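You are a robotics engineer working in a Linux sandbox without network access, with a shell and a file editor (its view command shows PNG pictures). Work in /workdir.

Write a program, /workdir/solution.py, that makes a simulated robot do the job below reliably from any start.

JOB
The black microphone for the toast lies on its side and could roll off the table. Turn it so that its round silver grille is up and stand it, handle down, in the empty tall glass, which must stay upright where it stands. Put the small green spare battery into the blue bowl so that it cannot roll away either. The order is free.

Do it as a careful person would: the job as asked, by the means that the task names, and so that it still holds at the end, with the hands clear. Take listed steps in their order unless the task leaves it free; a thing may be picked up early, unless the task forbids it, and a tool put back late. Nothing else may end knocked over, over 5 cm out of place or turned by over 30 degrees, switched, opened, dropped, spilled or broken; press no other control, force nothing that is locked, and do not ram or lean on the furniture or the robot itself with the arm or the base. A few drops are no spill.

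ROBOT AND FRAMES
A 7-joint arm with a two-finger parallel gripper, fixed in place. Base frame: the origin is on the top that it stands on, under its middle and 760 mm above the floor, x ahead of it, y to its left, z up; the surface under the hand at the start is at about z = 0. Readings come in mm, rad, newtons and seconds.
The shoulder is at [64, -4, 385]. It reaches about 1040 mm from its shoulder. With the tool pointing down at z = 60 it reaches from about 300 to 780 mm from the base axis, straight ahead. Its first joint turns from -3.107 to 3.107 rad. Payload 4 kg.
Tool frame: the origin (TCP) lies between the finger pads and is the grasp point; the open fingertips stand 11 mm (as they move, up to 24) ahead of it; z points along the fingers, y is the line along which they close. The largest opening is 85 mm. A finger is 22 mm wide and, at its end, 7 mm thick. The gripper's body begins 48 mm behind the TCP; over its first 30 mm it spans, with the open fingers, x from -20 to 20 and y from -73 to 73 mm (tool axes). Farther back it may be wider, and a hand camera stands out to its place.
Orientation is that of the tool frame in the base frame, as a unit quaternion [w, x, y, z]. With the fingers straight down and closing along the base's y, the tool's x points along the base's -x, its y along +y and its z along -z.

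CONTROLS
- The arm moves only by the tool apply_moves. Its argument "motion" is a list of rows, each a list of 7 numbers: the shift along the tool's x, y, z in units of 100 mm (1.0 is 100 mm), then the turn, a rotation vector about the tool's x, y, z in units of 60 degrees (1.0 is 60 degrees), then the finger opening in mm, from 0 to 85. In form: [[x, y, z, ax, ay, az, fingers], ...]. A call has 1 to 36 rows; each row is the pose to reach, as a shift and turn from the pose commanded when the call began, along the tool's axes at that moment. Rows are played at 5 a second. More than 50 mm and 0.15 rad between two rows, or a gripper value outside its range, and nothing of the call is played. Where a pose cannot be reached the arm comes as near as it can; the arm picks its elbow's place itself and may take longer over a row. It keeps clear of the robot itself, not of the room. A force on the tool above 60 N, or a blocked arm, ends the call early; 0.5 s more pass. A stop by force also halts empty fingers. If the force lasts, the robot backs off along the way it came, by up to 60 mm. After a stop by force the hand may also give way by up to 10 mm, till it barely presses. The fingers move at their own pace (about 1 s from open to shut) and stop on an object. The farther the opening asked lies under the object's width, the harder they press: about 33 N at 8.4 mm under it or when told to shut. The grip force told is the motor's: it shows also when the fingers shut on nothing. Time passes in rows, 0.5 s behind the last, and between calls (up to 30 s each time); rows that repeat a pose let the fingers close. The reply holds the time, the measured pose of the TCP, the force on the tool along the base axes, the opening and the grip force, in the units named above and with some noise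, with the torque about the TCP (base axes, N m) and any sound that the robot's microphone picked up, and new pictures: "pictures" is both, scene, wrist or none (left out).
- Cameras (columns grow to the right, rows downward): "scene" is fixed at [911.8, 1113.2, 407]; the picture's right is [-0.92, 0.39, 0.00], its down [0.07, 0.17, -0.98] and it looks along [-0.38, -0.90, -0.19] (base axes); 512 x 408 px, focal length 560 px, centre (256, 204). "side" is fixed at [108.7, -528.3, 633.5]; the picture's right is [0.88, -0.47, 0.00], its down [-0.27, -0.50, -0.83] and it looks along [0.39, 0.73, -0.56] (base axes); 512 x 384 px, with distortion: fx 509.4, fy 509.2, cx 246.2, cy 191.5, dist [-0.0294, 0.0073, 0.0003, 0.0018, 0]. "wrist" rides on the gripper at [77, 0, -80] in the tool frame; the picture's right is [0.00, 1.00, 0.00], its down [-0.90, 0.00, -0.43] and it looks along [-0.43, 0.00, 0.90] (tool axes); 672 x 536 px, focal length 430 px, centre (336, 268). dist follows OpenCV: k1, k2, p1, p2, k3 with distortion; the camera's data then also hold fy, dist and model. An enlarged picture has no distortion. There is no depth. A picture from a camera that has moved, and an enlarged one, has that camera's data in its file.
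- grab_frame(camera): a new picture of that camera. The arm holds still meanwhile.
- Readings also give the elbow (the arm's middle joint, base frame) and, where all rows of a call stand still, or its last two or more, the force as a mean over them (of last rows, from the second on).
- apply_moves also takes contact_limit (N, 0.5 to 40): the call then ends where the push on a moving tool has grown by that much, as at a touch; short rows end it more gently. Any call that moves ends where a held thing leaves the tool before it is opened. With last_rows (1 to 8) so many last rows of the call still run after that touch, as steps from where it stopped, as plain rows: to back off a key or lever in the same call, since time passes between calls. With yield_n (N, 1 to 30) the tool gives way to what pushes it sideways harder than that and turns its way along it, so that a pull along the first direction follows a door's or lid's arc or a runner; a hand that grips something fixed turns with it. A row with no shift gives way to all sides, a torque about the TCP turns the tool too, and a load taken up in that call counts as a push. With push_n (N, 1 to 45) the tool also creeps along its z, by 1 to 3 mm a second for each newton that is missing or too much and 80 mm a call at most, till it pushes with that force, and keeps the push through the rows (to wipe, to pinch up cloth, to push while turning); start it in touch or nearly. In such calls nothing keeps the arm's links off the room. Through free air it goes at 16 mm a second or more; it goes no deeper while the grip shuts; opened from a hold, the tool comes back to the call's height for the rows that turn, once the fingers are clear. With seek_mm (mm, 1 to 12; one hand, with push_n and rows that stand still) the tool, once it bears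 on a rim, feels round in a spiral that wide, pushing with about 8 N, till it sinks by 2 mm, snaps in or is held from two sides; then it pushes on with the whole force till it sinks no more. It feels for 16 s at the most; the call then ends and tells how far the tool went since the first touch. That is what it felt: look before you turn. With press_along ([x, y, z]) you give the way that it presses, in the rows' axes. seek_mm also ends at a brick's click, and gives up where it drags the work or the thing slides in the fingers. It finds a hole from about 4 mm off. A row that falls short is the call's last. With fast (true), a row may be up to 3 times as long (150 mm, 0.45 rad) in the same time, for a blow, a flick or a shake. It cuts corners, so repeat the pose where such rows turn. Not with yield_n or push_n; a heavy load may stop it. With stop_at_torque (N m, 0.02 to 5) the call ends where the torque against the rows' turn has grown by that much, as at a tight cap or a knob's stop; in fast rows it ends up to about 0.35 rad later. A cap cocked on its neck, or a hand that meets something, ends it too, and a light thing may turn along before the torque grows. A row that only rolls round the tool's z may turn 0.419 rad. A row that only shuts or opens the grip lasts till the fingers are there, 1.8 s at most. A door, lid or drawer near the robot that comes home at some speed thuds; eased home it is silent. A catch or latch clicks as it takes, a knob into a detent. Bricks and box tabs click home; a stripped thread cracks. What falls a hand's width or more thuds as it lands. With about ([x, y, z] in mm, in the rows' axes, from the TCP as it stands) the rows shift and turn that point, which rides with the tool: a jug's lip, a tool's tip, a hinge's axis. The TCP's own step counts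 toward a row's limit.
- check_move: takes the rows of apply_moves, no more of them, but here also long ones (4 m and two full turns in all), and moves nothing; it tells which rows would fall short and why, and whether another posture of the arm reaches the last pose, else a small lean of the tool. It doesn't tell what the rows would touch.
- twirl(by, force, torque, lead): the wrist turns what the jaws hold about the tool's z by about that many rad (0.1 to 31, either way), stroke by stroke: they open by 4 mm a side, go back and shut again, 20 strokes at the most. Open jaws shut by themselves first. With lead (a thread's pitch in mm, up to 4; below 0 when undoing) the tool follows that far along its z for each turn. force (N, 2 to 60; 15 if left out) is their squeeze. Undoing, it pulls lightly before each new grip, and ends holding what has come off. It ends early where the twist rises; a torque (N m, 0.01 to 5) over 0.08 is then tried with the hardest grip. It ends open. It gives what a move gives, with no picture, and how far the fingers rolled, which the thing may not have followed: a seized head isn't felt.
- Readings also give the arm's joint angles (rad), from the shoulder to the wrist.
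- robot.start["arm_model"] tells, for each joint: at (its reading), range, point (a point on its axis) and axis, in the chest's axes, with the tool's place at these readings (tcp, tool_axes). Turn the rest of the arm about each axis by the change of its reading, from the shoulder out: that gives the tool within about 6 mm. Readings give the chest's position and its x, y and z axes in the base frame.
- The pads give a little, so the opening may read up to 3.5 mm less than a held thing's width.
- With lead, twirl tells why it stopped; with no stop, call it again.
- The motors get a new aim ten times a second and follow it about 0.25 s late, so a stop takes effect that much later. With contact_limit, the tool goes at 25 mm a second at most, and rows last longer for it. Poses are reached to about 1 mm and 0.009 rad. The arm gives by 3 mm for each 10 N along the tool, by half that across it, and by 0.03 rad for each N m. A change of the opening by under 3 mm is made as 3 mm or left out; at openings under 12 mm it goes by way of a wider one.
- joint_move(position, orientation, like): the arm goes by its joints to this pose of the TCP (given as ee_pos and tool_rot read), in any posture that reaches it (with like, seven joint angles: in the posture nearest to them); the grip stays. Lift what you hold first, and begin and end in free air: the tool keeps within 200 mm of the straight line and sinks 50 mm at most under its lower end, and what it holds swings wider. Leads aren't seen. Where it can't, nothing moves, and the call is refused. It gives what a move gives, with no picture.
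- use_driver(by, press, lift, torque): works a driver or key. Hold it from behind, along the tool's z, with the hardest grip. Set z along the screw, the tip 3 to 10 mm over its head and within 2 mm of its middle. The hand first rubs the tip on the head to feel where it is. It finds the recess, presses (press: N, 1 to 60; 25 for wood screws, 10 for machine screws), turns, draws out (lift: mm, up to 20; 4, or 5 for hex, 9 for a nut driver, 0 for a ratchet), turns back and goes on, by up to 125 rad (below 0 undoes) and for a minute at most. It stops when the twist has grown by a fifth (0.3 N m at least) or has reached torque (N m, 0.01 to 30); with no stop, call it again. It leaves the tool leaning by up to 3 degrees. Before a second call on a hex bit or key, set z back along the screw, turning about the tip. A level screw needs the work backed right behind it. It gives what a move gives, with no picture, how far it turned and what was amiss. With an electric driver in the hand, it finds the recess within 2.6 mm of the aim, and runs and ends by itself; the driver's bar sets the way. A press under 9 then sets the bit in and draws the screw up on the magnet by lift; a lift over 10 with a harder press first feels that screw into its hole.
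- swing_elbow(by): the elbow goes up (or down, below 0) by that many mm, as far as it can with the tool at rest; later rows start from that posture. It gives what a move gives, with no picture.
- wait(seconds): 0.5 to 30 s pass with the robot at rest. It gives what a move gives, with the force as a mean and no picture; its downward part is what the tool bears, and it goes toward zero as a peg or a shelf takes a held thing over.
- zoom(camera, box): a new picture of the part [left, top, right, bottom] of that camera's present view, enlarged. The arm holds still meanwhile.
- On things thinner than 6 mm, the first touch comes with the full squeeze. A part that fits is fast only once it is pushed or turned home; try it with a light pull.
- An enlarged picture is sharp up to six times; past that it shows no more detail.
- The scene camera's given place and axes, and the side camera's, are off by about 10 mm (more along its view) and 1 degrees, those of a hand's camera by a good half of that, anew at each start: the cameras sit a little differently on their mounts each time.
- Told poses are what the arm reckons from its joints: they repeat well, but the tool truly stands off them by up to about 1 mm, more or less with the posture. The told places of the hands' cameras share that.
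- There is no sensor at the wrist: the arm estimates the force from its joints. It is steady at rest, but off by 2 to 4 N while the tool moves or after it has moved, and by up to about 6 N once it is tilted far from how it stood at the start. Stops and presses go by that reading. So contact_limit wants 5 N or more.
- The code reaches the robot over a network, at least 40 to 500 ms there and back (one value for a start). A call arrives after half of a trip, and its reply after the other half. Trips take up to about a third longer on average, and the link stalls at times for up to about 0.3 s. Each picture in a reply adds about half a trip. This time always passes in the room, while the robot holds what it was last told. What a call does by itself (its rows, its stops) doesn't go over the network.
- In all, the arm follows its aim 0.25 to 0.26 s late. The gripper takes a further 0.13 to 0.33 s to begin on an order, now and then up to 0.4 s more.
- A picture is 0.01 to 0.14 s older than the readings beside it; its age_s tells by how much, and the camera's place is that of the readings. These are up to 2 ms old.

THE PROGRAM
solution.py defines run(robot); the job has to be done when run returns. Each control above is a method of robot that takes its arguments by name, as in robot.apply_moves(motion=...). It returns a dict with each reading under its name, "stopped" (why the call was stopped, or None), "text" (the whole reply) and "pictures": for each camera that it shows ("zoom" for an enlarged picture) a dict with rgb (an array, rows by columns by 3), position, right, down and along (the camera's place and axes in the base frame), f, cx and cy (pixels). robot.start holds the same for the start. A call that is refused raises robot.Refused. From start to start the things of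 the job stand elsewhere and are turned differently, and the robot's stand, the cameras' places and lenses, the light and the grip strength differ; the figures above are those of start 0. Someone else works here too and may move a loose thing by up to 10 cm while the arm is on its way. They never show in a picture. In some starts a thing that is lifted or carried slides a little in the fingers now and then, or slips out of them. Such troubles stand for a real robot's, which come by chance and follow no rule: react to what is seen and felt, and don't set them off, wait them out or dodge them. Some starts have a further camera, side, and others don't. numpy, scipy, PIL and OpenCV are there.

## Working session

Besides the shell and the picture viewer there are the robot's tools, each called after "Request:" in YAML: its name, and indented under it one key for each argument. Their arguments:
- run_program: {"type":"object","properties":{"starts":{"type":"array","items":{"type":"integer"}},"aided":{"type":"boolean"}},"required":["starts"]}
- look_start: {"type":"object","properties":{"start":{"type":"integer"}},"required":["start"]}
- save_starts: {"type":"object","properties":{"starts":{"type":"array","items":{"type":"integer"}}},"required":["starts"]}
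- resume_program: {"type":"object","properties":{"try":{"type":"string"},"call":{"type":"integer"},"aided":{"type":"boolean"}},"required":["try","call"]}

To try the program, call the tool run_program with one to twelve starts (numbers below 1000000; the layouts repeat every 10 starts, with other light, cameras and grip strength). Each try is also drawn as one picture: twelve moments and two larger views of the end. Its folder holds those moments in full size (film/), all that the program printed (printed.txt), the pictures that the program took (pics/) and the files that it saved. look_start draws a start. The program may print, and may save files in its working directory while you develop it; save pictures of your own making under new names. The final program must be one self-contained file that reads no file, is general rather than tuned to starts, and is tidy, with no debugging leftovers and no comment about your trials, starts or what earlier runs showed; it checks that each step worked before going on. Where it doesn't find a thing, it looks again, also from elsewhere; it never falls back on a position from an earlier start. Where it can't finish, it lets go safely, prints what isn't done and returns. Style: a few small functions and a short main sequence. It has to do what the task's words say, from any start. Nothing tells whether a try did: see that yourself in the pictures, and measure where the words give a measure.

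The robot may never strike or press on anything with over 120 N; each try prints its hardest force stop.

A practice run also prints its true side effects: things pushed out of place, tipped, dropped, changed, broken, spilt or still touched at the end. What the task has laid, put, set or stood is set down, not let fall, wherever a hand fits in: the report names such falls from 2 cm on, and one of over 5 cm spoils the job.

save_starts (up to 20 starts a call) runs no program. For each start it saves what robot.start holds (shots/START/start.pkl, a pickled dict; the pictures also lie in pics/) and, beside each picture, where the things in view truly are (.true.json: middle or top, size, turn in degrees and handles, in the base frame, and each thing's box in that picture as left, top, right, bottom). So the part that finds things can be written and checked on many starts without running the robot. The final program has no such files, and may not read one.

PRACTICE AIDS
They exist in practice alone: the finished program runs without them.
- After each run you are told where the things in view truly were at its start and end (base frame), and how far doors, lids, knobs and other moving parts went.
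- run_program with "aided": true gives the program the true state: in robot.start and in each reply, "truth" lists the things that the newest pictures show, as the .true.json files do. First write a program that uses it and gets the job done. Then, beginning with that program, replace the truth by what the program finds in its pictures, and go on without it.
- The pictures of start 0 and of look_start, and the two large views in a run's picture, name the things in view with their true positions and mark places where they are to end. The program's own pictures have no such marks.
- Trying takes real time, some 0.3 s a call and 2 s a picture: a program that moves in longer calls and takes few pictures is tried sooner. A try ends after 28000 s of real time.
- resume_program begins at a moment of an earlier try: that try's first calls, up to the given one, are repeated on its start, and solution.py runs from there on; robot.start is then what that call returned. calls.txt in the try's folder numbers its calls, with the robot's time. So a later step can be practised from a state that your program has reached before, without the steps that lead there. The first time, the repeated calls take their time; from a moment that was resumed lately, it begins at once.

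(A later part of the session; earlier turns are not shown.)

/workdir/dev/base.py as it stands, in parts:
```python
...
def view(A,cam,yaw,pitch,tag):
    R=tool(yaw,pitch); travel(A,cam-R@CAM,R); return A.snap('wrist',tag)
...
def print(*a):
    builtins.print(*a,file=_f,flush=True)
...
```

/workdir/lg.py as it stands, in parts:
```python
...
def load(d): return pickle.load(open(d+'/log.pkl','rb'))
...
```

View /workdir/v/b.png

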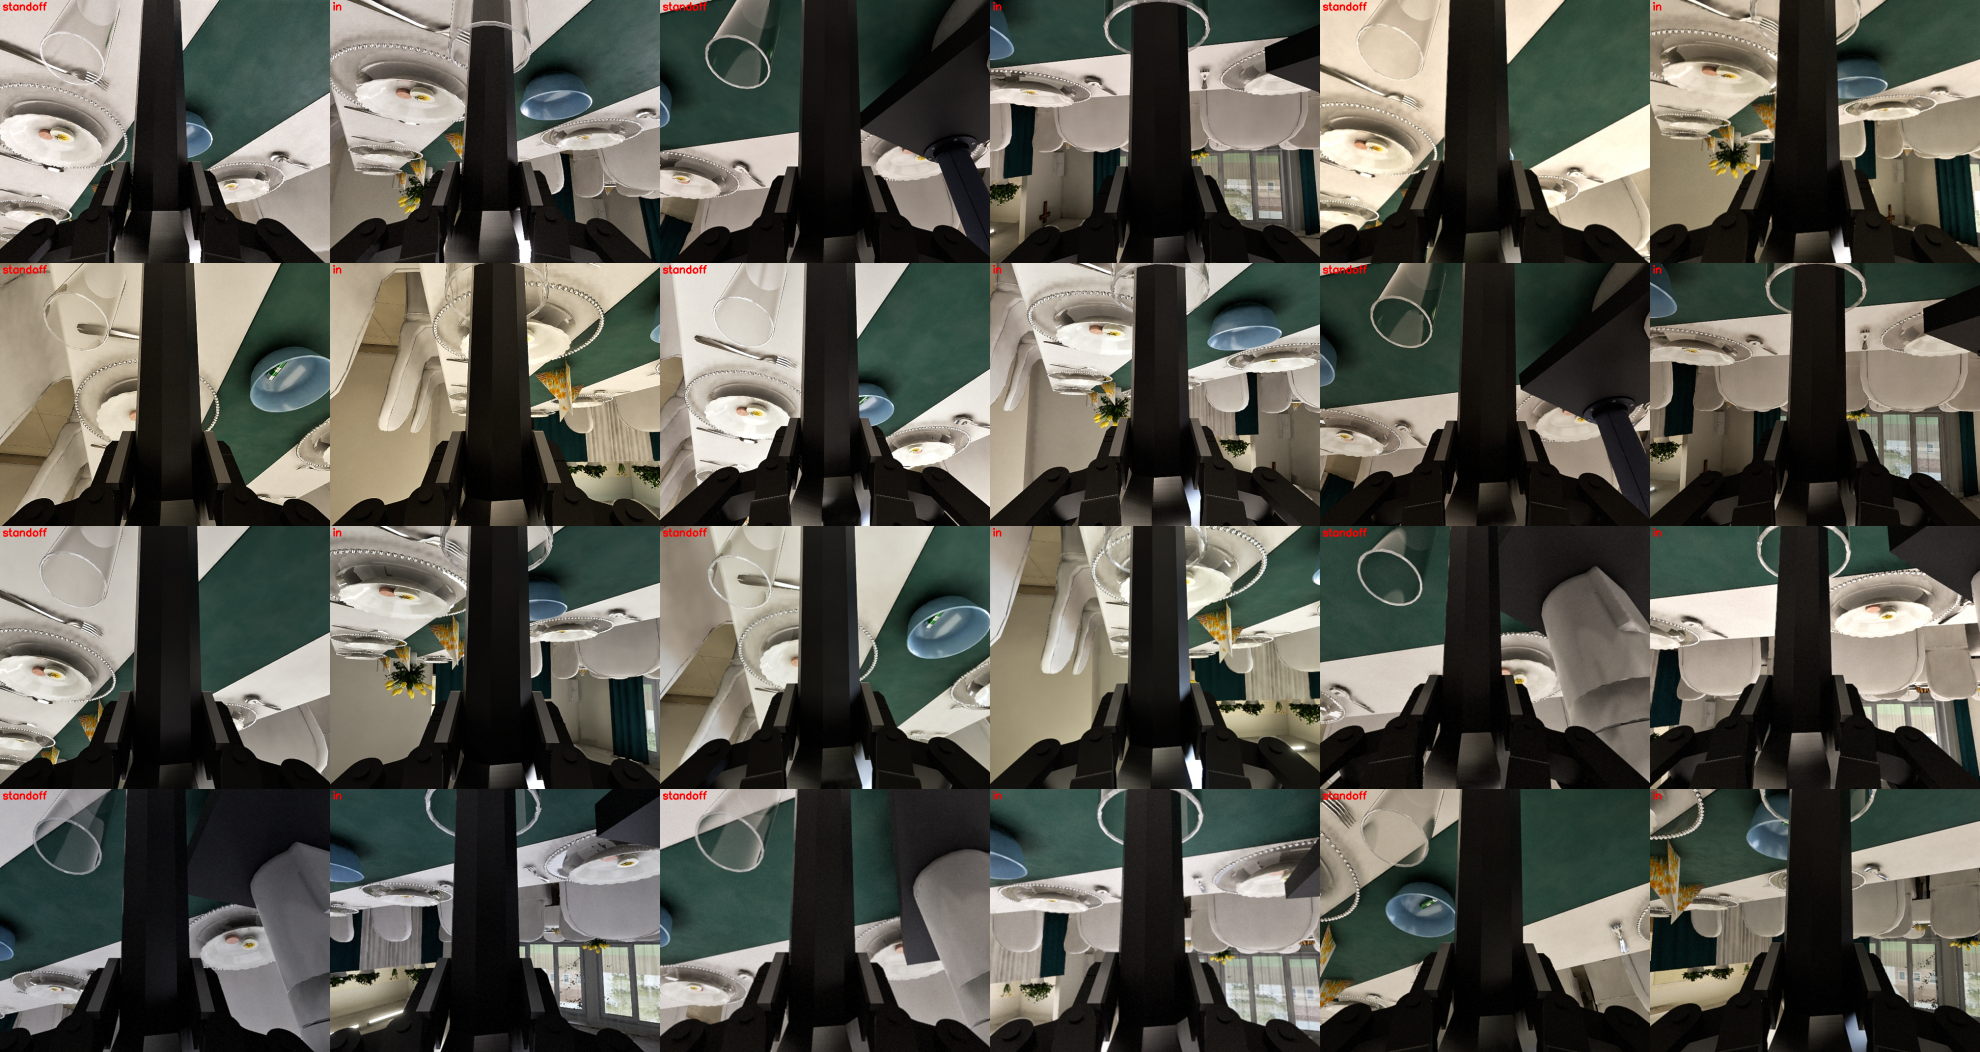

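```bash
cd /workdir; cat > dev/vis.py <<'E'
import numpy as np, cv2
from scipy.optimize import least_squares
from scipy.spatial.transform import Rotation
UP=np.array([0,0,1.])
RIM_RADIUS,RIM_Z=29.4,134.5
class View:
    def __init__(self, picture, mount=np.zeros(6)):
        self.picture=picture
        self.rgb=picture["rgb"].astype(np.float32)
        self.f,self.centre=picture["f"],np.array([picture["cx"],picture["cy"]])-.5
        self.remount(mount)
    def remount(self,mount):
        told=np.column_stack([self.picture[k] for k in ("right","down","along")])
        self.position=self.picture["position"]+told@mount[:3]
        self.axes=told@Rotation.from_rotvec(mount[3:],degrees=True).as_matrix()
        return self
    def project(self,points):
        local=(points-self.position)@self.axes
        return self.centre+self.f*local[...,:2]/np.maximum(local[...,2:],1)
    def on_plane(self,pixel,z):
        ray=self.axes@np.append((pixel-self.centre)/self.f,1)
        return self.position+ray*(z-self.position[2])/ray[2]
    def sample(self,pixels):
        return cv2.remap(self.rgb,pixels.astype(np.float32),None,cv2.INTER_LINEAR,borderMode=cv2.BORDER_REPLICATE)
def grid(centre,half,step):
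    t=np.arange(-half,half+step/2,step)
    x,y=np.meshgrid(t,t)
    return np.dstack([x,y,0*x])+centre
def ring_score(view,points,radius,width=1.3):
    step=points[0,1,0]-points[0,0,0]
    grey=cv2.GaussianBlur(view.sample(view.project(points)).mean(2),(0,0),.7)
    gx,gy=cv2.Sobel(grey,-1,1,0),cv2.Sobel(grey,-1,0,1)
    power=gx*gx+gy*gy
    noise=np.median(cv2.Sobel(cv2.GaussianBlur(view.rgb.mean(2),(0,0),.7),-1,1,0)**2)
    power+=12*noise
    x,y,_=np.moveaxis(grid(0,step*np.ceil((radius+3*width)/step),step),2,0)
    ring=np.exp(-.5*((np.hypot(x,y)-radius)/width)**2); ring/=ring.sum()
    turn=2*np.arctan2(y,x)
    return cv2.filter2D((gx*gx-gy*gy)/power,-1,ring*np.cos(turn))+cv2.filter2D(2*gx*gy/power,-1,ring*np.sin(turn))
def peak(score,points):
    i=np.unravel_index(np.argmax(score),score.shape)
    near=(np.linalg.norm(points-points[i],axis=2)<3)*np.maximum(score-.8*score[i],0)
    return (points*near[...,None]).sum((0,1))/near.sum(),score[i]
E
cat > dev/data.py <<'E'
import pickle,glob,numpy as np,sys
np.set_printoptions(precision=2,suppress=True,linewidth=200)
def logs(pat='runs/00[56]*'):
    for d in sorted(glob.glob('/workdir/'+pat)):
        L=pickle.load(open(d+'/log.pkl','rb')); T={}
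        out=[]
        for t,r in L:
            T=dict(T)
            for x in r.get('truth') or []: T[x['name']]=x
            if 'wrist' in r['pictures']: out.append((t,r['pictures']['wrist'],T,r))
        yield d.split('/')[-1],out
E
cat > dev/t2.py <<'E'
from vis import *; from data import *; import time
for name,L in logs():
    g=np.array(L[-1][2]['glass']['top']); g[2]=RIM_Z
    P=grid(np.array([200,0,RIM_Z]),760,1.25); t0=time.time()
    S=[ring_score(View(p),P,RIM_RADIUS) for t,p,T,r in L if t=='survey']
    near=np.linalg.norm(P-g,axis=2)
    D=[cv2.dilate(s,np.ones((7,7))) for s in S]
    tot=sum(np.maximum(d,0)**2 for d in D)
    i=np.argmax(tot*(near>40)); 
    print(name,np.array([s[near<12].max() for s in S]),np.array([s[near>40].max() for s in S]),'%.2f %.2f'%(tot[near<12].max(),tot[near>40].max()),P.reshape(-1,3)[i],end=' ')
    for t,p,T,r in L:
        if t in('glass','standoff','in'):
            Q=grid(g,140,.5); s=ring_score(View(p),Q,RIM_RADIUS); c,v=peak(s,Q)
            print('| %.2f %.2f'%(v,s[np.linalg.norm(Q-c,axis=2)>10].max()),np.round((c-g)[:2],1),end='')
    print()
E
cd dev; time python3 t2.py
```

```text
005_start0 [ 0.11  0.31  0.89  0.9  -0.01] [0.39 0.41 0.66 0.62 0.56] 1.72 0.48 [638.75   3.75 134.5 ] | 0.83 0.24 [-0.  -1.3]| 0.82 0.18 [ 1.2 -0.6]| 0.82 0.19 [0.2 1.4]| 0.42 0.22 [-1.2 -3.7]| 0.29 0.27 [138.9  62.4]
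005_start11 [0.1  0.45 0.27 0.14 0.  ] [0.34 0.47 0.57 0.47 0.54] 0.25 0.34 [632.5 -30.  134.5] | 0.40 0.25 [-1.5  6. ]| 0.63 0.28 [-7.9  3.8]| 0.37 0.24 [-6.5 -2.9]| 0.39 0.23 [ 8.  -3.3]| 0.33 0.31 [31.9 98.2]
005_start5 [0.42 0.51 0.38 0.03 0.  ] [0.41 0.58 0.65 0.52 0.54] 0.58 0.44 [648.75 -35.   134.5 ] | 0.59 0.26 [-5.9 -3.4]| 0.61 0.27 [ 2.1 -6.5]| 0.53 0.22 [5.4 2.3]| 0.28 0.25 [-8.8  0.9]| 0.38 0.37 [ 54.2 134.4]
006_start1 [ 0.1   0.42  0.5  -0.01  0.  ] [0.35 0.49 0.59 0.46 0.5 ] 0.43 0.37 [641.25 -27.5  134.5 ] | 0.46 0.22 [ 4.9 -1.5]| 0.54 0.28 [1.3 3.8]| 0.45 0.20 [-2.9  0.9]| 0.52 0.23 [ 1.8 -2.5]| 0.33 0.31 [37.7 97.8]
006_start12 [ 0.   -0.01  0.33  0.8   0.26] [0.45 0.43 0.46 0.62 0.69] 0.81 0.48 [401.25 411.25 134.5 ] | 0.71 0.20 [-3.3  2. ]| 0.76 0.24 [-3.  -2.9]| 0.75 0.22 [ 3.2 -2.1]| 0.81 0.22 [-3.3  3.5]| 0.52 0.28 [-6.1  5.2]
006_start13 [0.57 0.51 0.52 0.   0.  ] [0.37 0.56 0.54 0.46 0.46] 0.85 0.32 [577.5  -83.75 134.5 ] | 0.59 0.23 [-1.3 -4.5]| 0.58 0.20 [ 4.5 -0.1]| 0.50 0.23 [-1.8  7.3]| 0.55 0.19 [-2.9 -6.4]| 0.42 0.27 [55.4 95.2]
006_start14 [0.04 0.51 0.26 0.12 0.  ] [0.38 0.67 0.69 0.52 0.55] 0.35 0.50 [642.5 -30.  134.5] | 0.63 0.22 [-3.3  2.5]| 0.62 0.25 [-3.  -1.3]| 0.56 0.26 [-1.1 -1.1]| 0.57 0.23 [ 0.4 -0.3]| 0.22 0.21 [ 135.2 -107.1]
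006_start15 [0.44 0.56 0.57 0.04 0.  ] [0.42 0.74 0.68 0.54 0.55] 0.77 0.55 [612.5 -80.  134.5] | 0.41 0.26 [ 1.8 -1.6]| 0.49 0.23 [-1.6 -3. ]| 0.43 0.26 [ 5.4 -5.2]| 0.45 0.31 [-0.9  6.1]| 0.50 0.34 [ 36.6 107.1]
006_start2 [0.05 0.08 0.27 0.77 0.17] [0.35 0.37 0.41 0.55 0.61] 0.68 0.38 [401.25 415.   134.5 ] | 0.48 0.21 [1.1 3. ]| 0.62 0.22 [ 0.8 -0.6]| 0.51 0.22 [4.1 2.6]| 0.64 0.21 [-4.7 -0.2]| 0.42 0.24 [-5.9  7.1]
006_start3 [0.71 0.57 0.65 0.   0.  ] [0.42 0.63 0.68 0.6  0.55] 1.12 0.53 [598.75 -37.5  134.5 ] | 0.63 0.26 [-3.4  0.4]| 0.67 0.24 [-0.  -1.7]| 0.57 0.26 [-0.1  1.6]| 0.62 0.23 [-2.5 -3.3]| 0.39 0.32 [56.6 94.6]
006_start4 [0.06 0.57 0.48 0.02 0.  ] [0.46 0.67 0.69 0.6  0.55] 0.55 0.49 [645.  -30.  134.5] | 0.57 0.26 [-1.7 -2.2]| 0.57 0.29 [ 0.5 -3.2]| 0.54 0.28 [ 3.  -0.9]| 0.56 0.24 [-1.6  3.2]| 0.18 0.17 [ 133.9 -104.9]
006_start6 [0.89 0.52 0.09 0.09 0.04] [0.63 0.64 0.52 0.56 0.36] 1.09 0.41 [ 447.5 -460.   134.5] | 0.77 0.22 [ -3.9 -11.5]| 0.79 0.18 [ 8.7 -4.7]| 0.76 0.17 [6.5 8.1]| 0.61 0.20 [-5.7 -6.4]| 0.24 0.23 [ 9.1 73.2]
006_start7 [0.72 0.11 0.05 0.09 0.01] [0.54 0.55 0.54 0.52 0.4 ] 0.53 0.34 [ 437.5 -462.5  134.5] | 0.68 0.20 [ 1.5 -0.9]| 0.72 0.20 [4.5 2.8]| 0.70 0.20 [0.7 8.6]| 0.67 0.20 [ 2.4 -7. ]| 0.35 0.32 [-2.9 -6.2]
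006_start8 [0.53 0.74 0.58 0.05 0.1 ] [0.37 0.49 0.59 0.53 0.45] 1.06 0.39 [597.5 -32.5 134.5] | 0.65 0.17 [-0.8 -1.4]| 0.67 0.19 [3.7 2.1]| 0.66 0.24 [-1.7  5.5]| 0.70 0.20 [ 3.1 -5. ]| 0.45 0.21 [-0.4 -5.7]
006_start9 [0.1  0.68 0.61 0.08 0.  ] [0.41 0.57 0.55 0.57 0.56] 0.85 0.38 [101.25 390.   134.5 ] | 0.59 0.40 [-5.7 -5.9]| 0.65 0.38 [ 5.2 -5.4]| 0.59 0.24 [3.5 6.1]| 0.57 0.34 [-6.7 -6.7]| 0.25 0.25 [35.5 17.6]
real	0m23.925s
user	0m23.269s
sys	0m1.285s
```

```bash
cd /workdir; cat >> dev/vis.py <<'E'
def find_rim(view,guess,half):
    points=grid(np.append(guess[:2],RIM_Z),half+36,.5)
    score=ring_score(view,points,RIM_RADIUS)
    return peak(score*(np.linalg.norm(points[...,:2]-guess[:2],axis=2)<half),points)
def sees(view,points,margin=0):
    u,v=np.moveaxis(view.project(points)-view.centre,-1,0)
    return (abs(u)<view.centre[0]-margin)&(abs(v)<view.centre[1]-margin)&((v<65-margin)|(abs(u)<150-margin))
def calibrate(views,glass):
    x=np.append(np.zeros(6),glass[:2])
    for half in (22,5):
        seen=[]
        for v in views:
            if not sees(v,np.append(x[6:],RIM_Z),20): continue
            c,s=find_rim(v.remount(x[:6]),x[6:],half)
            if s>.3: seen.append((v,v.project(c),np.linalg.norm(c-v.position)/500))
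        def res(x):
            return np.concatenate([(v.remount(x[:6]).on_plane(u,RIM_Z)[:2]-x[6:])/w for v,u,w in seen]+[x[:3]/5,x[3:6]/.6])
        fit=least_squares(res,x,loss='soft_l1',f_scale=1.5); x=fit.x
    return x[:6],np.append(x[6:],RIM_Z),len(seen),np.abs(fit.fun[:-6]).max()
E
cat > dev/t3.py <<'E'
from vis import *; from data import *; import time
M={}
for name,L in logs():
    g=np.array(L[-1][2]['glass']['top']); g[2]=RIM_Z
    V=[View(p) for t,p,T,r in L if t in('survey','glass')]
    m,c,n,res=calibrate(V,g+[4,-3,0]); M[name]=m
    print(name,m,(c-g)[:2],n,'%.2f'%res,end='')
    for t,p,T,r in L:
        if t in('standoff','in'):
            c2,v=find_rim(View(p,m),g,100 if t=='standoff' else 15)
            print('| %.2f'%(v),np.round((c2-c)[:2],1),end='')
    print()
pickle.dump(M,open('M.pkl','wb'))
E
cd dev; time python3 t3.py
```

```text
005_start0 [-0.17  1.57  1.05  0.13  0.05 -0.39] [ 0.12 -0.29] 4 0.27| 0.43 [-0.3 -0.8]| 0.26 [-0.1 -0.7]
005_start11 [ 1.18 -4.46 12.09  1.24 -0.38  0.08] [-0.25 -0.06] 5 0.33| 0.44 [ 0.1 -0.4]| 0.33 [2.2 1.7]
005_start5 [-1.18  5.19  4.38  0.18 -0.46 -0.24] [ 0.08 -0.28] 5 0.42| 0.28 [-0.5  0.1]| 0.10 [-7.9  8.3]
006_start1 [ 2.54  0.4  -3.69  0.12  0.45 -0.19] [-0.41 -0.56] 5 0.35| 0.55 [-0.   0.2]| 0.30 [-0.1  1.1]
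006_start12 [-2.44 -2.22 -0.95  0.36  0.25 -0.01] [0.15 0.42] 4 0.16| 0.80 [-0.5 -0.3]| 0.49 [-1.7  1.5]
006_start13 [ 6.38  2.04  5.2  -0.3  -0.76  0.21] [-1.07  0.63] 4 0.54| 0.55 [-0.2 -0.8]| 0.20 [-1.1  0.1]
006_start14 [-1.11 -1.79  2.22 -0.12 -0.22 -0.05] [-1.25  0.48] 4 0.43| 0.57 [ 1.2 -1.9]| 0.21 [ 0.4 -0.9]
006_start15 [ -2.31   3.68 -10.37   0.29  -0.13   0.08] [ 0.15 -0.4 ] 5 0.60| 0.60 [-0.  0.]| 0.34 [1. 1.]
006_start2 [-1.3   0.62 -8.42 -0.08  0.02 -0.34] [0.28 1.3 ] 4 0.45| 0.76 [-0.5 -0.2]| 0.48 [-1.4  1.6]
006_start3 [-0.68 -0.3   4.48 -0.21 -0.03 -0.1 ] [-0.77  0.3 ] 4 0.34| 0.62 [ 0.2 -2. ]| 0.23 [ 0.  -0.1]
006_start4 [-1.57  2.68 -0.73  0.15 -0.03  0.08] [ 0.2  -0.81] 4 0.20| 0.59 [0.5 1.8]| 0.17 [ 0.6 -0.4]
006_start6 [ 7.84 10.05 -2.32  0.28  0.01 -0.06] [-0.93  0.45] 4 0.36| 0.80 [0.7 1.1]| 0.42 [1.6 1.6]
006_start7 [ 5.37 -1.07  7.85  0.38 -0.21 -0.1 ] [0.14 1.06] 4 0.23| 0.68 [ 0.1 -0.9]| 0.35 [-0.5 -1.3]
006_start8 [ 0.14  0.94  7.85  0.11  0.68 -0.29] [0.16 0.18] 4 0.37| 0.69 [0.2 0.4]| 0.44 [0.6 1.4]
006_start9 [-0.9   5.54  7.21  0.06 -0.3  -0.5 ] [-0.3  -0.13] 5 0.34| 0.57 [ 1.3 -0.3]| 0.36 [-0.7 -2.9]
real	0m5.932s
user	0m5.792s
sys	0m0.237s
```

```bash
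cd /workdir && ls . dev runs | head -100 && cat dev/base.py && cat dev/e4.py
```

```text
.:
dev
lg.py
mont.py
pics
runs
shots
solution.py
start0
truth.py
v

dev:
M.pkl
base.py
data.py
e1.py
e2.py
e3.py
e4.py
t1.py
t2.py
t3.py
vis.py

runs:
002_start0
003_start0
003_start5
004_start0
004_start1
004_start10
004_start2
004_start3
004_start4
004_start5
004_start6
004_start8
004_start9
005_start0
005_start11
005_start5
006_start1
006_start12
006_start13
006_start14
006_start15
006_start2
006_start3
006_start4
006_start6
006_start7
006_start8
006_start9
import numpy as np, cv2, pickle
from scipy.spatial.transform import Rotation as Rot
UP=np.array([0,0,1.])
def unit(v): v=np.asarray(v,float); return v/np.linalg.norm(v)
def heading(a): return np.array([np.cos(a),np.sin(a),0.])
def frame(x,z):
    z=unit(z); x=unit(x-z*(x@z)); return np.column_stack([x,np.cross(z,x),z])
class Arm:
    def __init__(s,robot):
        s.robot=robot; s.r=robot.start; s.grip=85; s.log=[]; s.T={}; s.note(s.r,'start')
    def note(s,r,tag):
        s.r=r
        for t in r.get('truth') or []: s.T[t['name']]=t
        if r.get('pictures'):
            s.log.append((tag,{k:v for k,v in r.items()}))
        return r
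    @property
    def p(s): return np.array(s.r['ee_pos'],float)
    @property
    def R(s): return Rot.from_quat(s.r['tool_rot'],scalar_first=True).as_matrix()
    def rows(s,p,R,step=30,turn=.1):
        d=s.R.T@(p-s.p); w=Rot.from_matrix(s.R.T@R).as_rotvec()
        n=int(max(1,np.ceil(np.linalg.norm(d)/step),np.ceil(np.linalg.norm(w)/turn)))
        n=min(n,35)
        return [[*(d*k/n/100),*(w*k/n/np.radians(60)),s.grip] for k in range(1,n+1)]
    def go(s,p,R=None,tag='',step=30,turn=.1,**kw):
        R=s.R if R is None else R
        rows=s.rows(np.asarray(p,float),R,step,turn)
        r=s.note(s.robot.apply_moves(motion=[[float(x) for x in r] for r in rows],**kw),tag)
        print(tag,'t',r['clock'],'err',np.round(s.p-p,1),round(Rot.from_matrix(s.R.T@R).magnitude(),3),'F',r['ft_force'],'M',r['moment'],'open',r['opening'],r['grasp_force'],'q',r['joint angles'],r['stopped'])
        return r
    def fingers(s,w,tag='',**kw):
        s.grip=w
        r=s.note(s.robot.apply_moves(motion=[[0,0,0,0,0,0,w]]*2,**kw),tag)
        print(tag,'t',r['clock'],'F',r['ft_force'],'M',r['moment'],'open',r['opening'],r['grasp_force'],r['stopped'])
        return r
    def snap(s,cam,tag='',box=None):
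        r=s.robot.grab_frame(camera=cam) if box is None else s.robot.zoom(camera=cam,box=box)
        old=s.r; s.note(r,tag)
        if 'ee_pos' not in r: s.r=old
        return r
    def jm(s,p,R,like=None):
        kw={} if like is None else {'like':[float(x) for x in like]}
        r=s.note(s.robot.joint_move(position=[float(x) for x in p],orientation=[float(x) for x in Rot.from_matrix(R).as_quat(scalar_first=True)],**kw),'jm')
        print('jm',r['clock'],np.round(s.p-p,1),r['joint angles'],r['stopped'])
    def save(s): pickle.dump(s.log,open('log.pkl','wb'))
def project(c,P):
    d=np.asarray(P,float)-c['position']; z=d@c['along']
    return np.stack([c['cx']+c['f']*(d@c['right'])/z,c['cy']+c['f']*(d@c['down'])/z],-1)
def boxat(c,P,mm):
    u=project(c,P); h=mm*c['f']/np.linalg.norm(P-c['position'])
    H,W=c['rgb'].shape[:2]
    return [int(max(0,u[0]-h)),int(max(0,u[1]-h)),int(min(W,u[0]+h)),int(min(H,u[1]+h))]
SHOULDER=np.array([60,0,385.]); UPPER,FORE,HAND=421.,314.5,309.5
LIM=np.array([3.05,2.2,3.05,2.53,3.05,2.04,3.05])
def postures(p,R):
    w=p-HAND*R[:,2]-SHOULDER; d=np.linalg.norm(w)
    c=(d*d-UPPER**2-FORE**2)/(2*UPPER*FORE)
    if abs(c)>1: return []
    q4=np.arccos(c)
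    plane=Rot.from_euler('ZY',[np.arctan2(w[1],w[0]),np.arccos(w[2]/d)-np.arctan2(FORE*np.sin(q4),UPPER+FORE*c)])
    out=[]
    for sw in (0,-.25,.25,-.5,.5):
        up=Rot.from_rotvec(w/d*sw)*plane
        q1,q2,q3=up.as_euler('ZYZ')
        if abs(q3)>np.pi/2: q1,q2,q3=q1-np.sign(q1)*np.pi,-q2,q3-np.sign(q3)*np.pi
        a,q6,b=((up*Rot.from_euler('y',q4)).inv()*Rot.from_matrix(R)*Rot.from_euler('z',np.pi)).as_euler('ZYZ')
        q=np.array([q1,q2,-q3,q4,-a,q6,-b])
        out.append((min((LIM-abs(q)).min(),abs(q6),.5)-.3*abs(sw),q))
    return out
def posture(p,R):
    o=postures(p,R)
    return max(o,key=lambda t:t[0]) if o else (-9,None)
def tool(yaw,pitch):
    """camera side toward yaw; pitch>0 swings the fingers toward the camera side"""
    return Rot.from_euler('ZY',[yaw,np.pi-pitch]).as_matrix()@np.diag([-1,-1,1.])
CAM=np.array([77.3,0,-79.])
def travel(A,p,R):
    m,q=posture(p,R); print('  like',round(m,2),None if q is None else np.round(q,2)); A.jm(p,R,q)
def view(A,cam,yaw,pitch,tag):
    R=tool(yaw,pitch); travel(A,cam-R@CAM,R); return A.snap('wrist',tag)
import builtins
_f=open('dbg.txt','w') if __name__!='__main__' else None
def print(*a):
    builtins.print(*a,file=_f,flush=True)
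def azim(p): return np.arctan2(p[1],p[0]-60)
def look(A,target,dist,yaws,tag,off=0):
    c=[]
    for y in yaws:
        for pit in(15,0,-10):
            R=tool(azim(target)+y,np.radians(pit))
            d=R@unit([-.26,off,.97])
            p=target-d*dist-R@CAM
            c.append((min(posture(p,R)[0],.35)+pit/400,p,R))
    m,p,R=max(c,key=lambda t:t[0]); travel(A,p,R); return A.snap('wrist',tag)
def run(robot):
    A=Arm(robot)
    try: go(A,robot)
    finally: A.save()
DOWN=np.radians(25.5)
FLIP=np.diag([-1,-1,1.])
def go(A,robot):
    T=A.T; last={}
    def rel(n):
        t=T[n]; print('OBJ',n,t['centre'],t['yaw'],t['tilt'],'in tool',np.round(A.R.T@(np.array(t['centre'])-A.p),1))
    def watch():
        for n in('microphone','aa battery','small bowl','tall glass'):
            if n in T:
                c=np.array(T[n]['centre'])
                if n in last and np.linalg.norm(c-last[n])>2: print('OBJ MOVED',A.r['clock'],n,last[n],c,'tcp',A.p)
                last[n]=c
    watch()
    for k,az in enumerate((-76,-38,0,38,76)):
        az=np.radians(az)
        view(A,SHOULDER*[1,1,0]+heading(az)*440+UP*560,az,DOWN,'survey'); watch()
    for y,d,o in((-1.4,190,.3),(0,300,0),(1.4,190,-.3)):
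        g=np.array(T['glass']['top']); look(A,g*[1,1,0]+UP*135,d,[y,y*.7],'glass',o); watch()
    b=np.array(T['aa battery']['centre']); yb=np.radians(T['aa battery']['yaw'])
    cands=[tool(y,0) for y in(yb,yb+np.pi)]
    R=max(cands,key=lambda R:posture(b+UP*20,R)[0]+(-1 if np.linalg.norm((b+R[:,0]*77-g)[:2])<70 else 0))
    if np.linalg.norm((b-g)[:2])<90: R=R@Rot.from_euler('y',-.25).as_matrix()
    travel(A,b-R[:,2]*200,R); A.snap('wrist','bat'); watch()
    b=np.array(T['aa battery']['centre'])
    A.grip=36
    A.go(b-R[:,2]*70,R,'batnear',pictures='wrist'); watch()
    b=np.array(T['aa battery']['centre'])
    A.go(b-R[:,2]*20,R,'batat',step=10,contact_limit=8); watch()
    A.fingers(0,'batshut'); rel('aa battery')
    A.go(A.p-R[:,2]*200,R,'batlift',pictures='wrist'); rel('aa battery')
    bw=np.array(T['small bowl']['centre']); R=tool(azim(bw),0)
    travel(A,bw*[1,1,0]+UP*200-R[:,0]*30,R); A.snap('wrist','overbowl'); rel('aa battery')
    bw=np.array(T['small bowl']['centre'])
    A.go(bw*[1,1,0]+UP*50,R,'inbowl'); rel('aa battery')
    A.go(bw*[1,1,0]+UP*25,R,'touch',step=3,contact_limit=6); rel('aa battery')
    A.fingers(30,'batopen'); 
    A.go(bw*[1,1,0]+UP*200,R,'batdone',pictures='wrist'); rel('aa battery'); last.pop('aa battery'); watch()
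    A.fingers(70)
    phi=np.radians(28)
    def plan():
        mic=np.array(T['microphone']['centre']); ya=np.radians(T['microphone']['yaw']-90)
        a=heading(ya); Rg=tool(ya,-phi)@FLIP; pg=mic+a*(146-109); pg[2]=23
        return pg-Rg[:,2]*8,Rg
    tcp,Rg=plan()
    travel(A,tcp+UP*170,Rg); A.snap('wrist','micpre'); watch(); tcp,Rg=plan()
    A.go(tcp+UP*60,Rg,'micnear',pictures='wrist'); watch(); tcp,Rg=plan()
    A.go(tcp,Rg,'micat',step=10,contact_limit=10); watch()
    A.fingers(0,'micshut',pictures='wrist'); rel('microphone')
    A.go(A.p+UP*20,Rg,'lift',step=5); rel('microphone')
    A.go(A.p+UP*270,Rg,'lift2',pictures='wrist'); rel('microphone')
    g=np.array(T['glass']['top'])
    def axis():
        t=T['microphone']; c=A.R.T@(np.array(t['centre'])-A.p)
        return c
    pe=np.radians(28+90-T['microphone']['tilt'])
    def upright(y,pe): return tool(y,np.pi/2-pe)@FLIP
    y=max((azim(g)+np.radians(r) for r in range(45,151,15)),key=lambda y:min(posture(g+UP*h,upright(y,pe))[0] for h in(150,320)))
    side=heading(y+np.pi/2)
    Rs=upright(y,pe+.55); ps=g+UP*124-Rs@(CAM+unit([-.12,.0,1])*215)+side*85
    travel(A,ps,Rs); A.snap('wrist','standoff'); rel('microphone'); last.pop('microphone'); watch()
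    Rp=upright(y,pe+.55-np.radians(T['microphone']['tilt'])); c=axis()
    g=np.array(T['glass']['top'])
    def at(h): return g+UP*(109+h)-Rp@c
    A.go(at(124+15),Rp,'atrim'); A.snap('wrist','atrim'); rel('microphone')
    c=axis(); A.go(at(124+10),Rp)
    r=A.go(at(70),Rp,'in',step=15,contact_limit=6); A.snap('wrist','in'); rel('microphone')
    if r['stopped']: return
    A.go(at(10),Rp,'in',step=15,contact_limit=6)
    r=A.go(at(-8),Rp,'down',step=2,contact_limit=6); rel('microphone')
    A.fingers(85,'open'); rel('microphone')
    A.go(A.p-heading(y)*110+UP*70,Rp,'back',step=15); A.snap('wrist','back'); rel('microphone')
```

```bash
cd /workdir && cat dev/vis.py dev/data.py dev/t2.py dev/t3.py lg.py mont.py
```

```text
import numpy as np, cv2
from scipy.optimize import least_squares
from scipy.spatial.transform import Rotation
UP=np.array([0,0,1.])
RIM_RADIUS,RIM_Z=29.4,134.5
class View:
    def __init__(self, picture, mount=np.zeros(6)):
        self.picture=picture
        self.rgb=picture["rgb"].astype(np.float32)
        self.f,self.centre=picture["f"],np.array([picture["cx"],picture["cy"]])-.5
        self.remount(mount)
    def remount(self,mount):
        told=np.column_stack([self.picture[k] for k in ("right","down","along")])
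        self.position=self.picture["position"]+told@mount[:3]
        self.axes=told@Rotation.from_rotvec(mount[3:],degrees=True).as_matrix()
        return self
    def project(self,points):
        local=(points-self.position)@self.axes
        return self.centre+self.f*local[...,:2]/np.maximum(local[...,2:],1)
    def on_plane(self,pixel,z):
        ray=self.axes@np.append((pixel-self.centre)/self.f,1)
        return self.position+ray*(z-self.position[2])/ray[2]
    def sample(self,pixels):
        return cv2.remap(self.rgb,pixels.astype(np.float32),None,cv2.INTER_LINEAR,borderMode=cv2.BORDER_REPLICATE)
def grid(centre,half,step):
    t=np.arange(-half,half+step/2,step)
    x,y=np.meshgrid(t,t)
    return np.dstack([x,y,0*x])+centre
def ring_score(view,points,radius,width=1.3):
    step=points[0,1,0]-points[0,0,0]
    grey=cv2.GaussianBlur(view.sample(view.project(points)).mean(2),(0,0),.7)
    gx,gy=cv2.Sobel(grey,-1,1,0),cv2.Sobel(grey,-1,0,1)
    power=gx*gx+gy*gy
    noise=np.median(cv2.Sobel(cv2.GaussianBlur(view.rgb.mean(2),(0,0),.7),-1,1,0)**2)
    power+=12*noise
    x,y,_=np.moveaxis(grid(0,step*np.ceil((radius+3*width)/step),step),2,0)
    ring=np.exp(-.5*((np.hypot(x,y)-radius)/width)**2); ring/=ring.sum()
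    turn=2*np.arctan2(y,x)
    return cv2.filter2D((gx*gx-gy*gy)/power,-1,ring*np.cos(turn))+cv2.filter2D(2*gx*gy/power,-1,ring*np.sin(turn))
def peak(score,points):
    i=np.unravel_index(np.argmax(score),score.shape)
    near=(np.linalg.norm(points-points[i],axis=2)<3)*np.maximum(score-.8*score[i],0)
    return (points*near[...,None]).sum((0,1))/near.sum(),score[i]
def find_rim(view,guess,half):
    points=grid(np.append(guess[:2],RIM_Z),half+36,.5)
    score=ring_score(view,points,RIM_RADIUS)
    return peak(score*(np.linalg.norm(points[...,:2]-guess[:2],axis=2)<half),points)
def sees(view,points,margin=0):
    u,v=np.moveaxis(view.project(points)-view.centre,-1,0)
    return (abs(u)<view.centre[0]-margin)&(abs(v)<view.centre[1]-margin)&((v<65-margin)|(abs(u)<150-margin))
def calibrate(views,glass):
    x=np.append(np.zeros(6),glass[:2])
    for half in (22,5):
        seen=[]
        for v in views:
            if not sees(v,np.append(x[6:],RIM_Z),20): continue
            c,s=find_rim(v.remount(x[:6]),x[6:],half)
            if s>.3: seen.append((v,v.project(c),np.linalg.norm(c-v.position)/500))
        def res(x):
            return np.concatenate([(v.remount(x[:6]).on_plane(u,RIM_Z)[:2]-x[6:])/w for v,u,w in seen]+[x[:3]/5,x[3:6]/.6])
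        fit=least_squares(res,x,loss='soft_l1',f_scale=1.5); x=fit.x
    return x[:6],np.append(x[6:],RIM_Z),len(seen),np.abs(fit.fun[:-6]).max()
import pickle,glob,numpy as np,sys
np.set_printoptions(precision=2,suppress=True,linewidth=200)
def logs(pat='runs/00[56]*'):
    for d in sorted(glob.glob('/workdir/'+pat)):
        L=pickle.load(open(d+'/log.pkl','rb')); T={}
        out=[]
        for t,r in L:
            T=dict(T)
            for x in r.get('truth') or []: T[x['name']]=x
            if 'wrist' in r['pictures']: out.append((t,r['pictures']['wrist'],T,r))
        yield d.split('/')[-1],out
from vis import *; from data import *; import time
for name,L in logs():
    g=np.array(L[-1][2]['glass']['top']); g[2]=RIM_Z
    P=grid(np.array([200,0,RIM_Z]),760,1.25); t0=time.time()
    S=[ring_score(View(p),P,RIM_RADIUS) for t,p,T,r in L if t=='survey']
    near=np.linalg.norm(P-g,axis=2)
    D=[cv2.dilate(s,np.ones((7,7))) for s in S]
    tot=sum(np.maximum(d,0)**2 for d in D)
    i=np.argmax(tot*(near>40)); 
    print(name,np.array([s[near<12].max() for s in S]),np.array([s[near>40].max() for s in S]),'%.2f %.2f'%(tot[near<12].max(),tot[near>40].max()),P.reshape(-1,3)[i],end=' ')
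    for t,p,T,r in L:
        if t in('glass','standoff','in'):
            Q=grid(g,140,.5); s=ring_score(View(p),Q,RIM_RADIUS); c,v=peak(s,Q)
            print('| %.2f %.2f'%(v,s[np.linalg.norm(Q-c,axis=2)>10].max()),np.round((c-g)[:2],1),end='')
    print()
from vis import *; from data import *; import time
M={}
for name,L in logs():
    g=np.array(L[-1][2]['glass']['top']); g[2]=RIM_Z
    V=[View(p) for t,p,T,r in L if t in('survey','glass')]
    m,c,n,res=calibrate(V,g+[4,-3,0]); M[name]=m
    print(name,m,(c-g)[:2],n,'%.2f'%res,end='')
    for t,p,T,r in L:
        if t in('standoff','in'):
            c2,v=find_rim(View(p,m),g,100 if t=='standoff' else 15)
            print('| %.2f'%(v),np.round((c2-c)[:2],1),end='')
    print()
pickle.dump(M,open('M.pkl','wb'))
import pickle,sys,cv2
from mont import mont
def load(d): return pickle.load(open(d+'/log.pkl','rb'))
def pics(d,tags,cam=None):
    out=[]
    for t,r in load(d):
        if t in tags:
            for c,p in r['pictures'].items():
                if (cam is None and c in('wrist','zoom')) or c==cam:
                    im=cv2.cvtColor(p['rgb'],cv2.COLOR_RGB2BGR); cv2.putText(im,t,(5,20),0,.7,(0,0,255),2); out.append(im)
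    return out
if __name__=='__main__':
    mont([i for d in sys.argv[4].split(',') for i in pics(d,sys.argv[5:])],sys.argv[1],int(sys.argv[2]),int(sys.argv[3]))
import sys,cv2,numpy as np
def mont(files,out,cols,w=None):
    ims=[cv2.imread(f) if isinstance(f,str) else f for f in files]
    ims=[i for i in ims if i is not None]
    w=w or ims[0].shape[1]
    ims=[cv2.resize(i,(w,int(i.shape[0]*w/i.shape[1])),interpolation=cv2.INTER_AREA if w<i.shape[1] else cv2.INTER_CUBIC) for i in ims]
    h=max(i.shape[0] for i in ims)
    ims=[np.pad(i,((0,h-i.shape[0]),(0,0),(0,0))) for i in ims]
    while len(ims)%cols: ims.append(np.zeros_like(ims[0]))
    cv2.imwrite(out,np.vstack([np.hstack(ims[i:i+cols]) for i in range(0,len(ims),cols)]))
if __name__=='__main__':
    mont(sys.argv[4:],sys.argv[1],int(sys.argv[2]),int(sys.argv[3]))
```

```bash
cd /workdir && python3 lg.py v/a.png 5 400 runs/006_start1,runs/006_start2,runs/006_start3,runs/006_start4 survey && python3 lg.py v/b.png 4 500 runs/006_start1,runs/006_start6,runs/006_start8 micpre micnear micshut lift2
```

```text
(no output)
```

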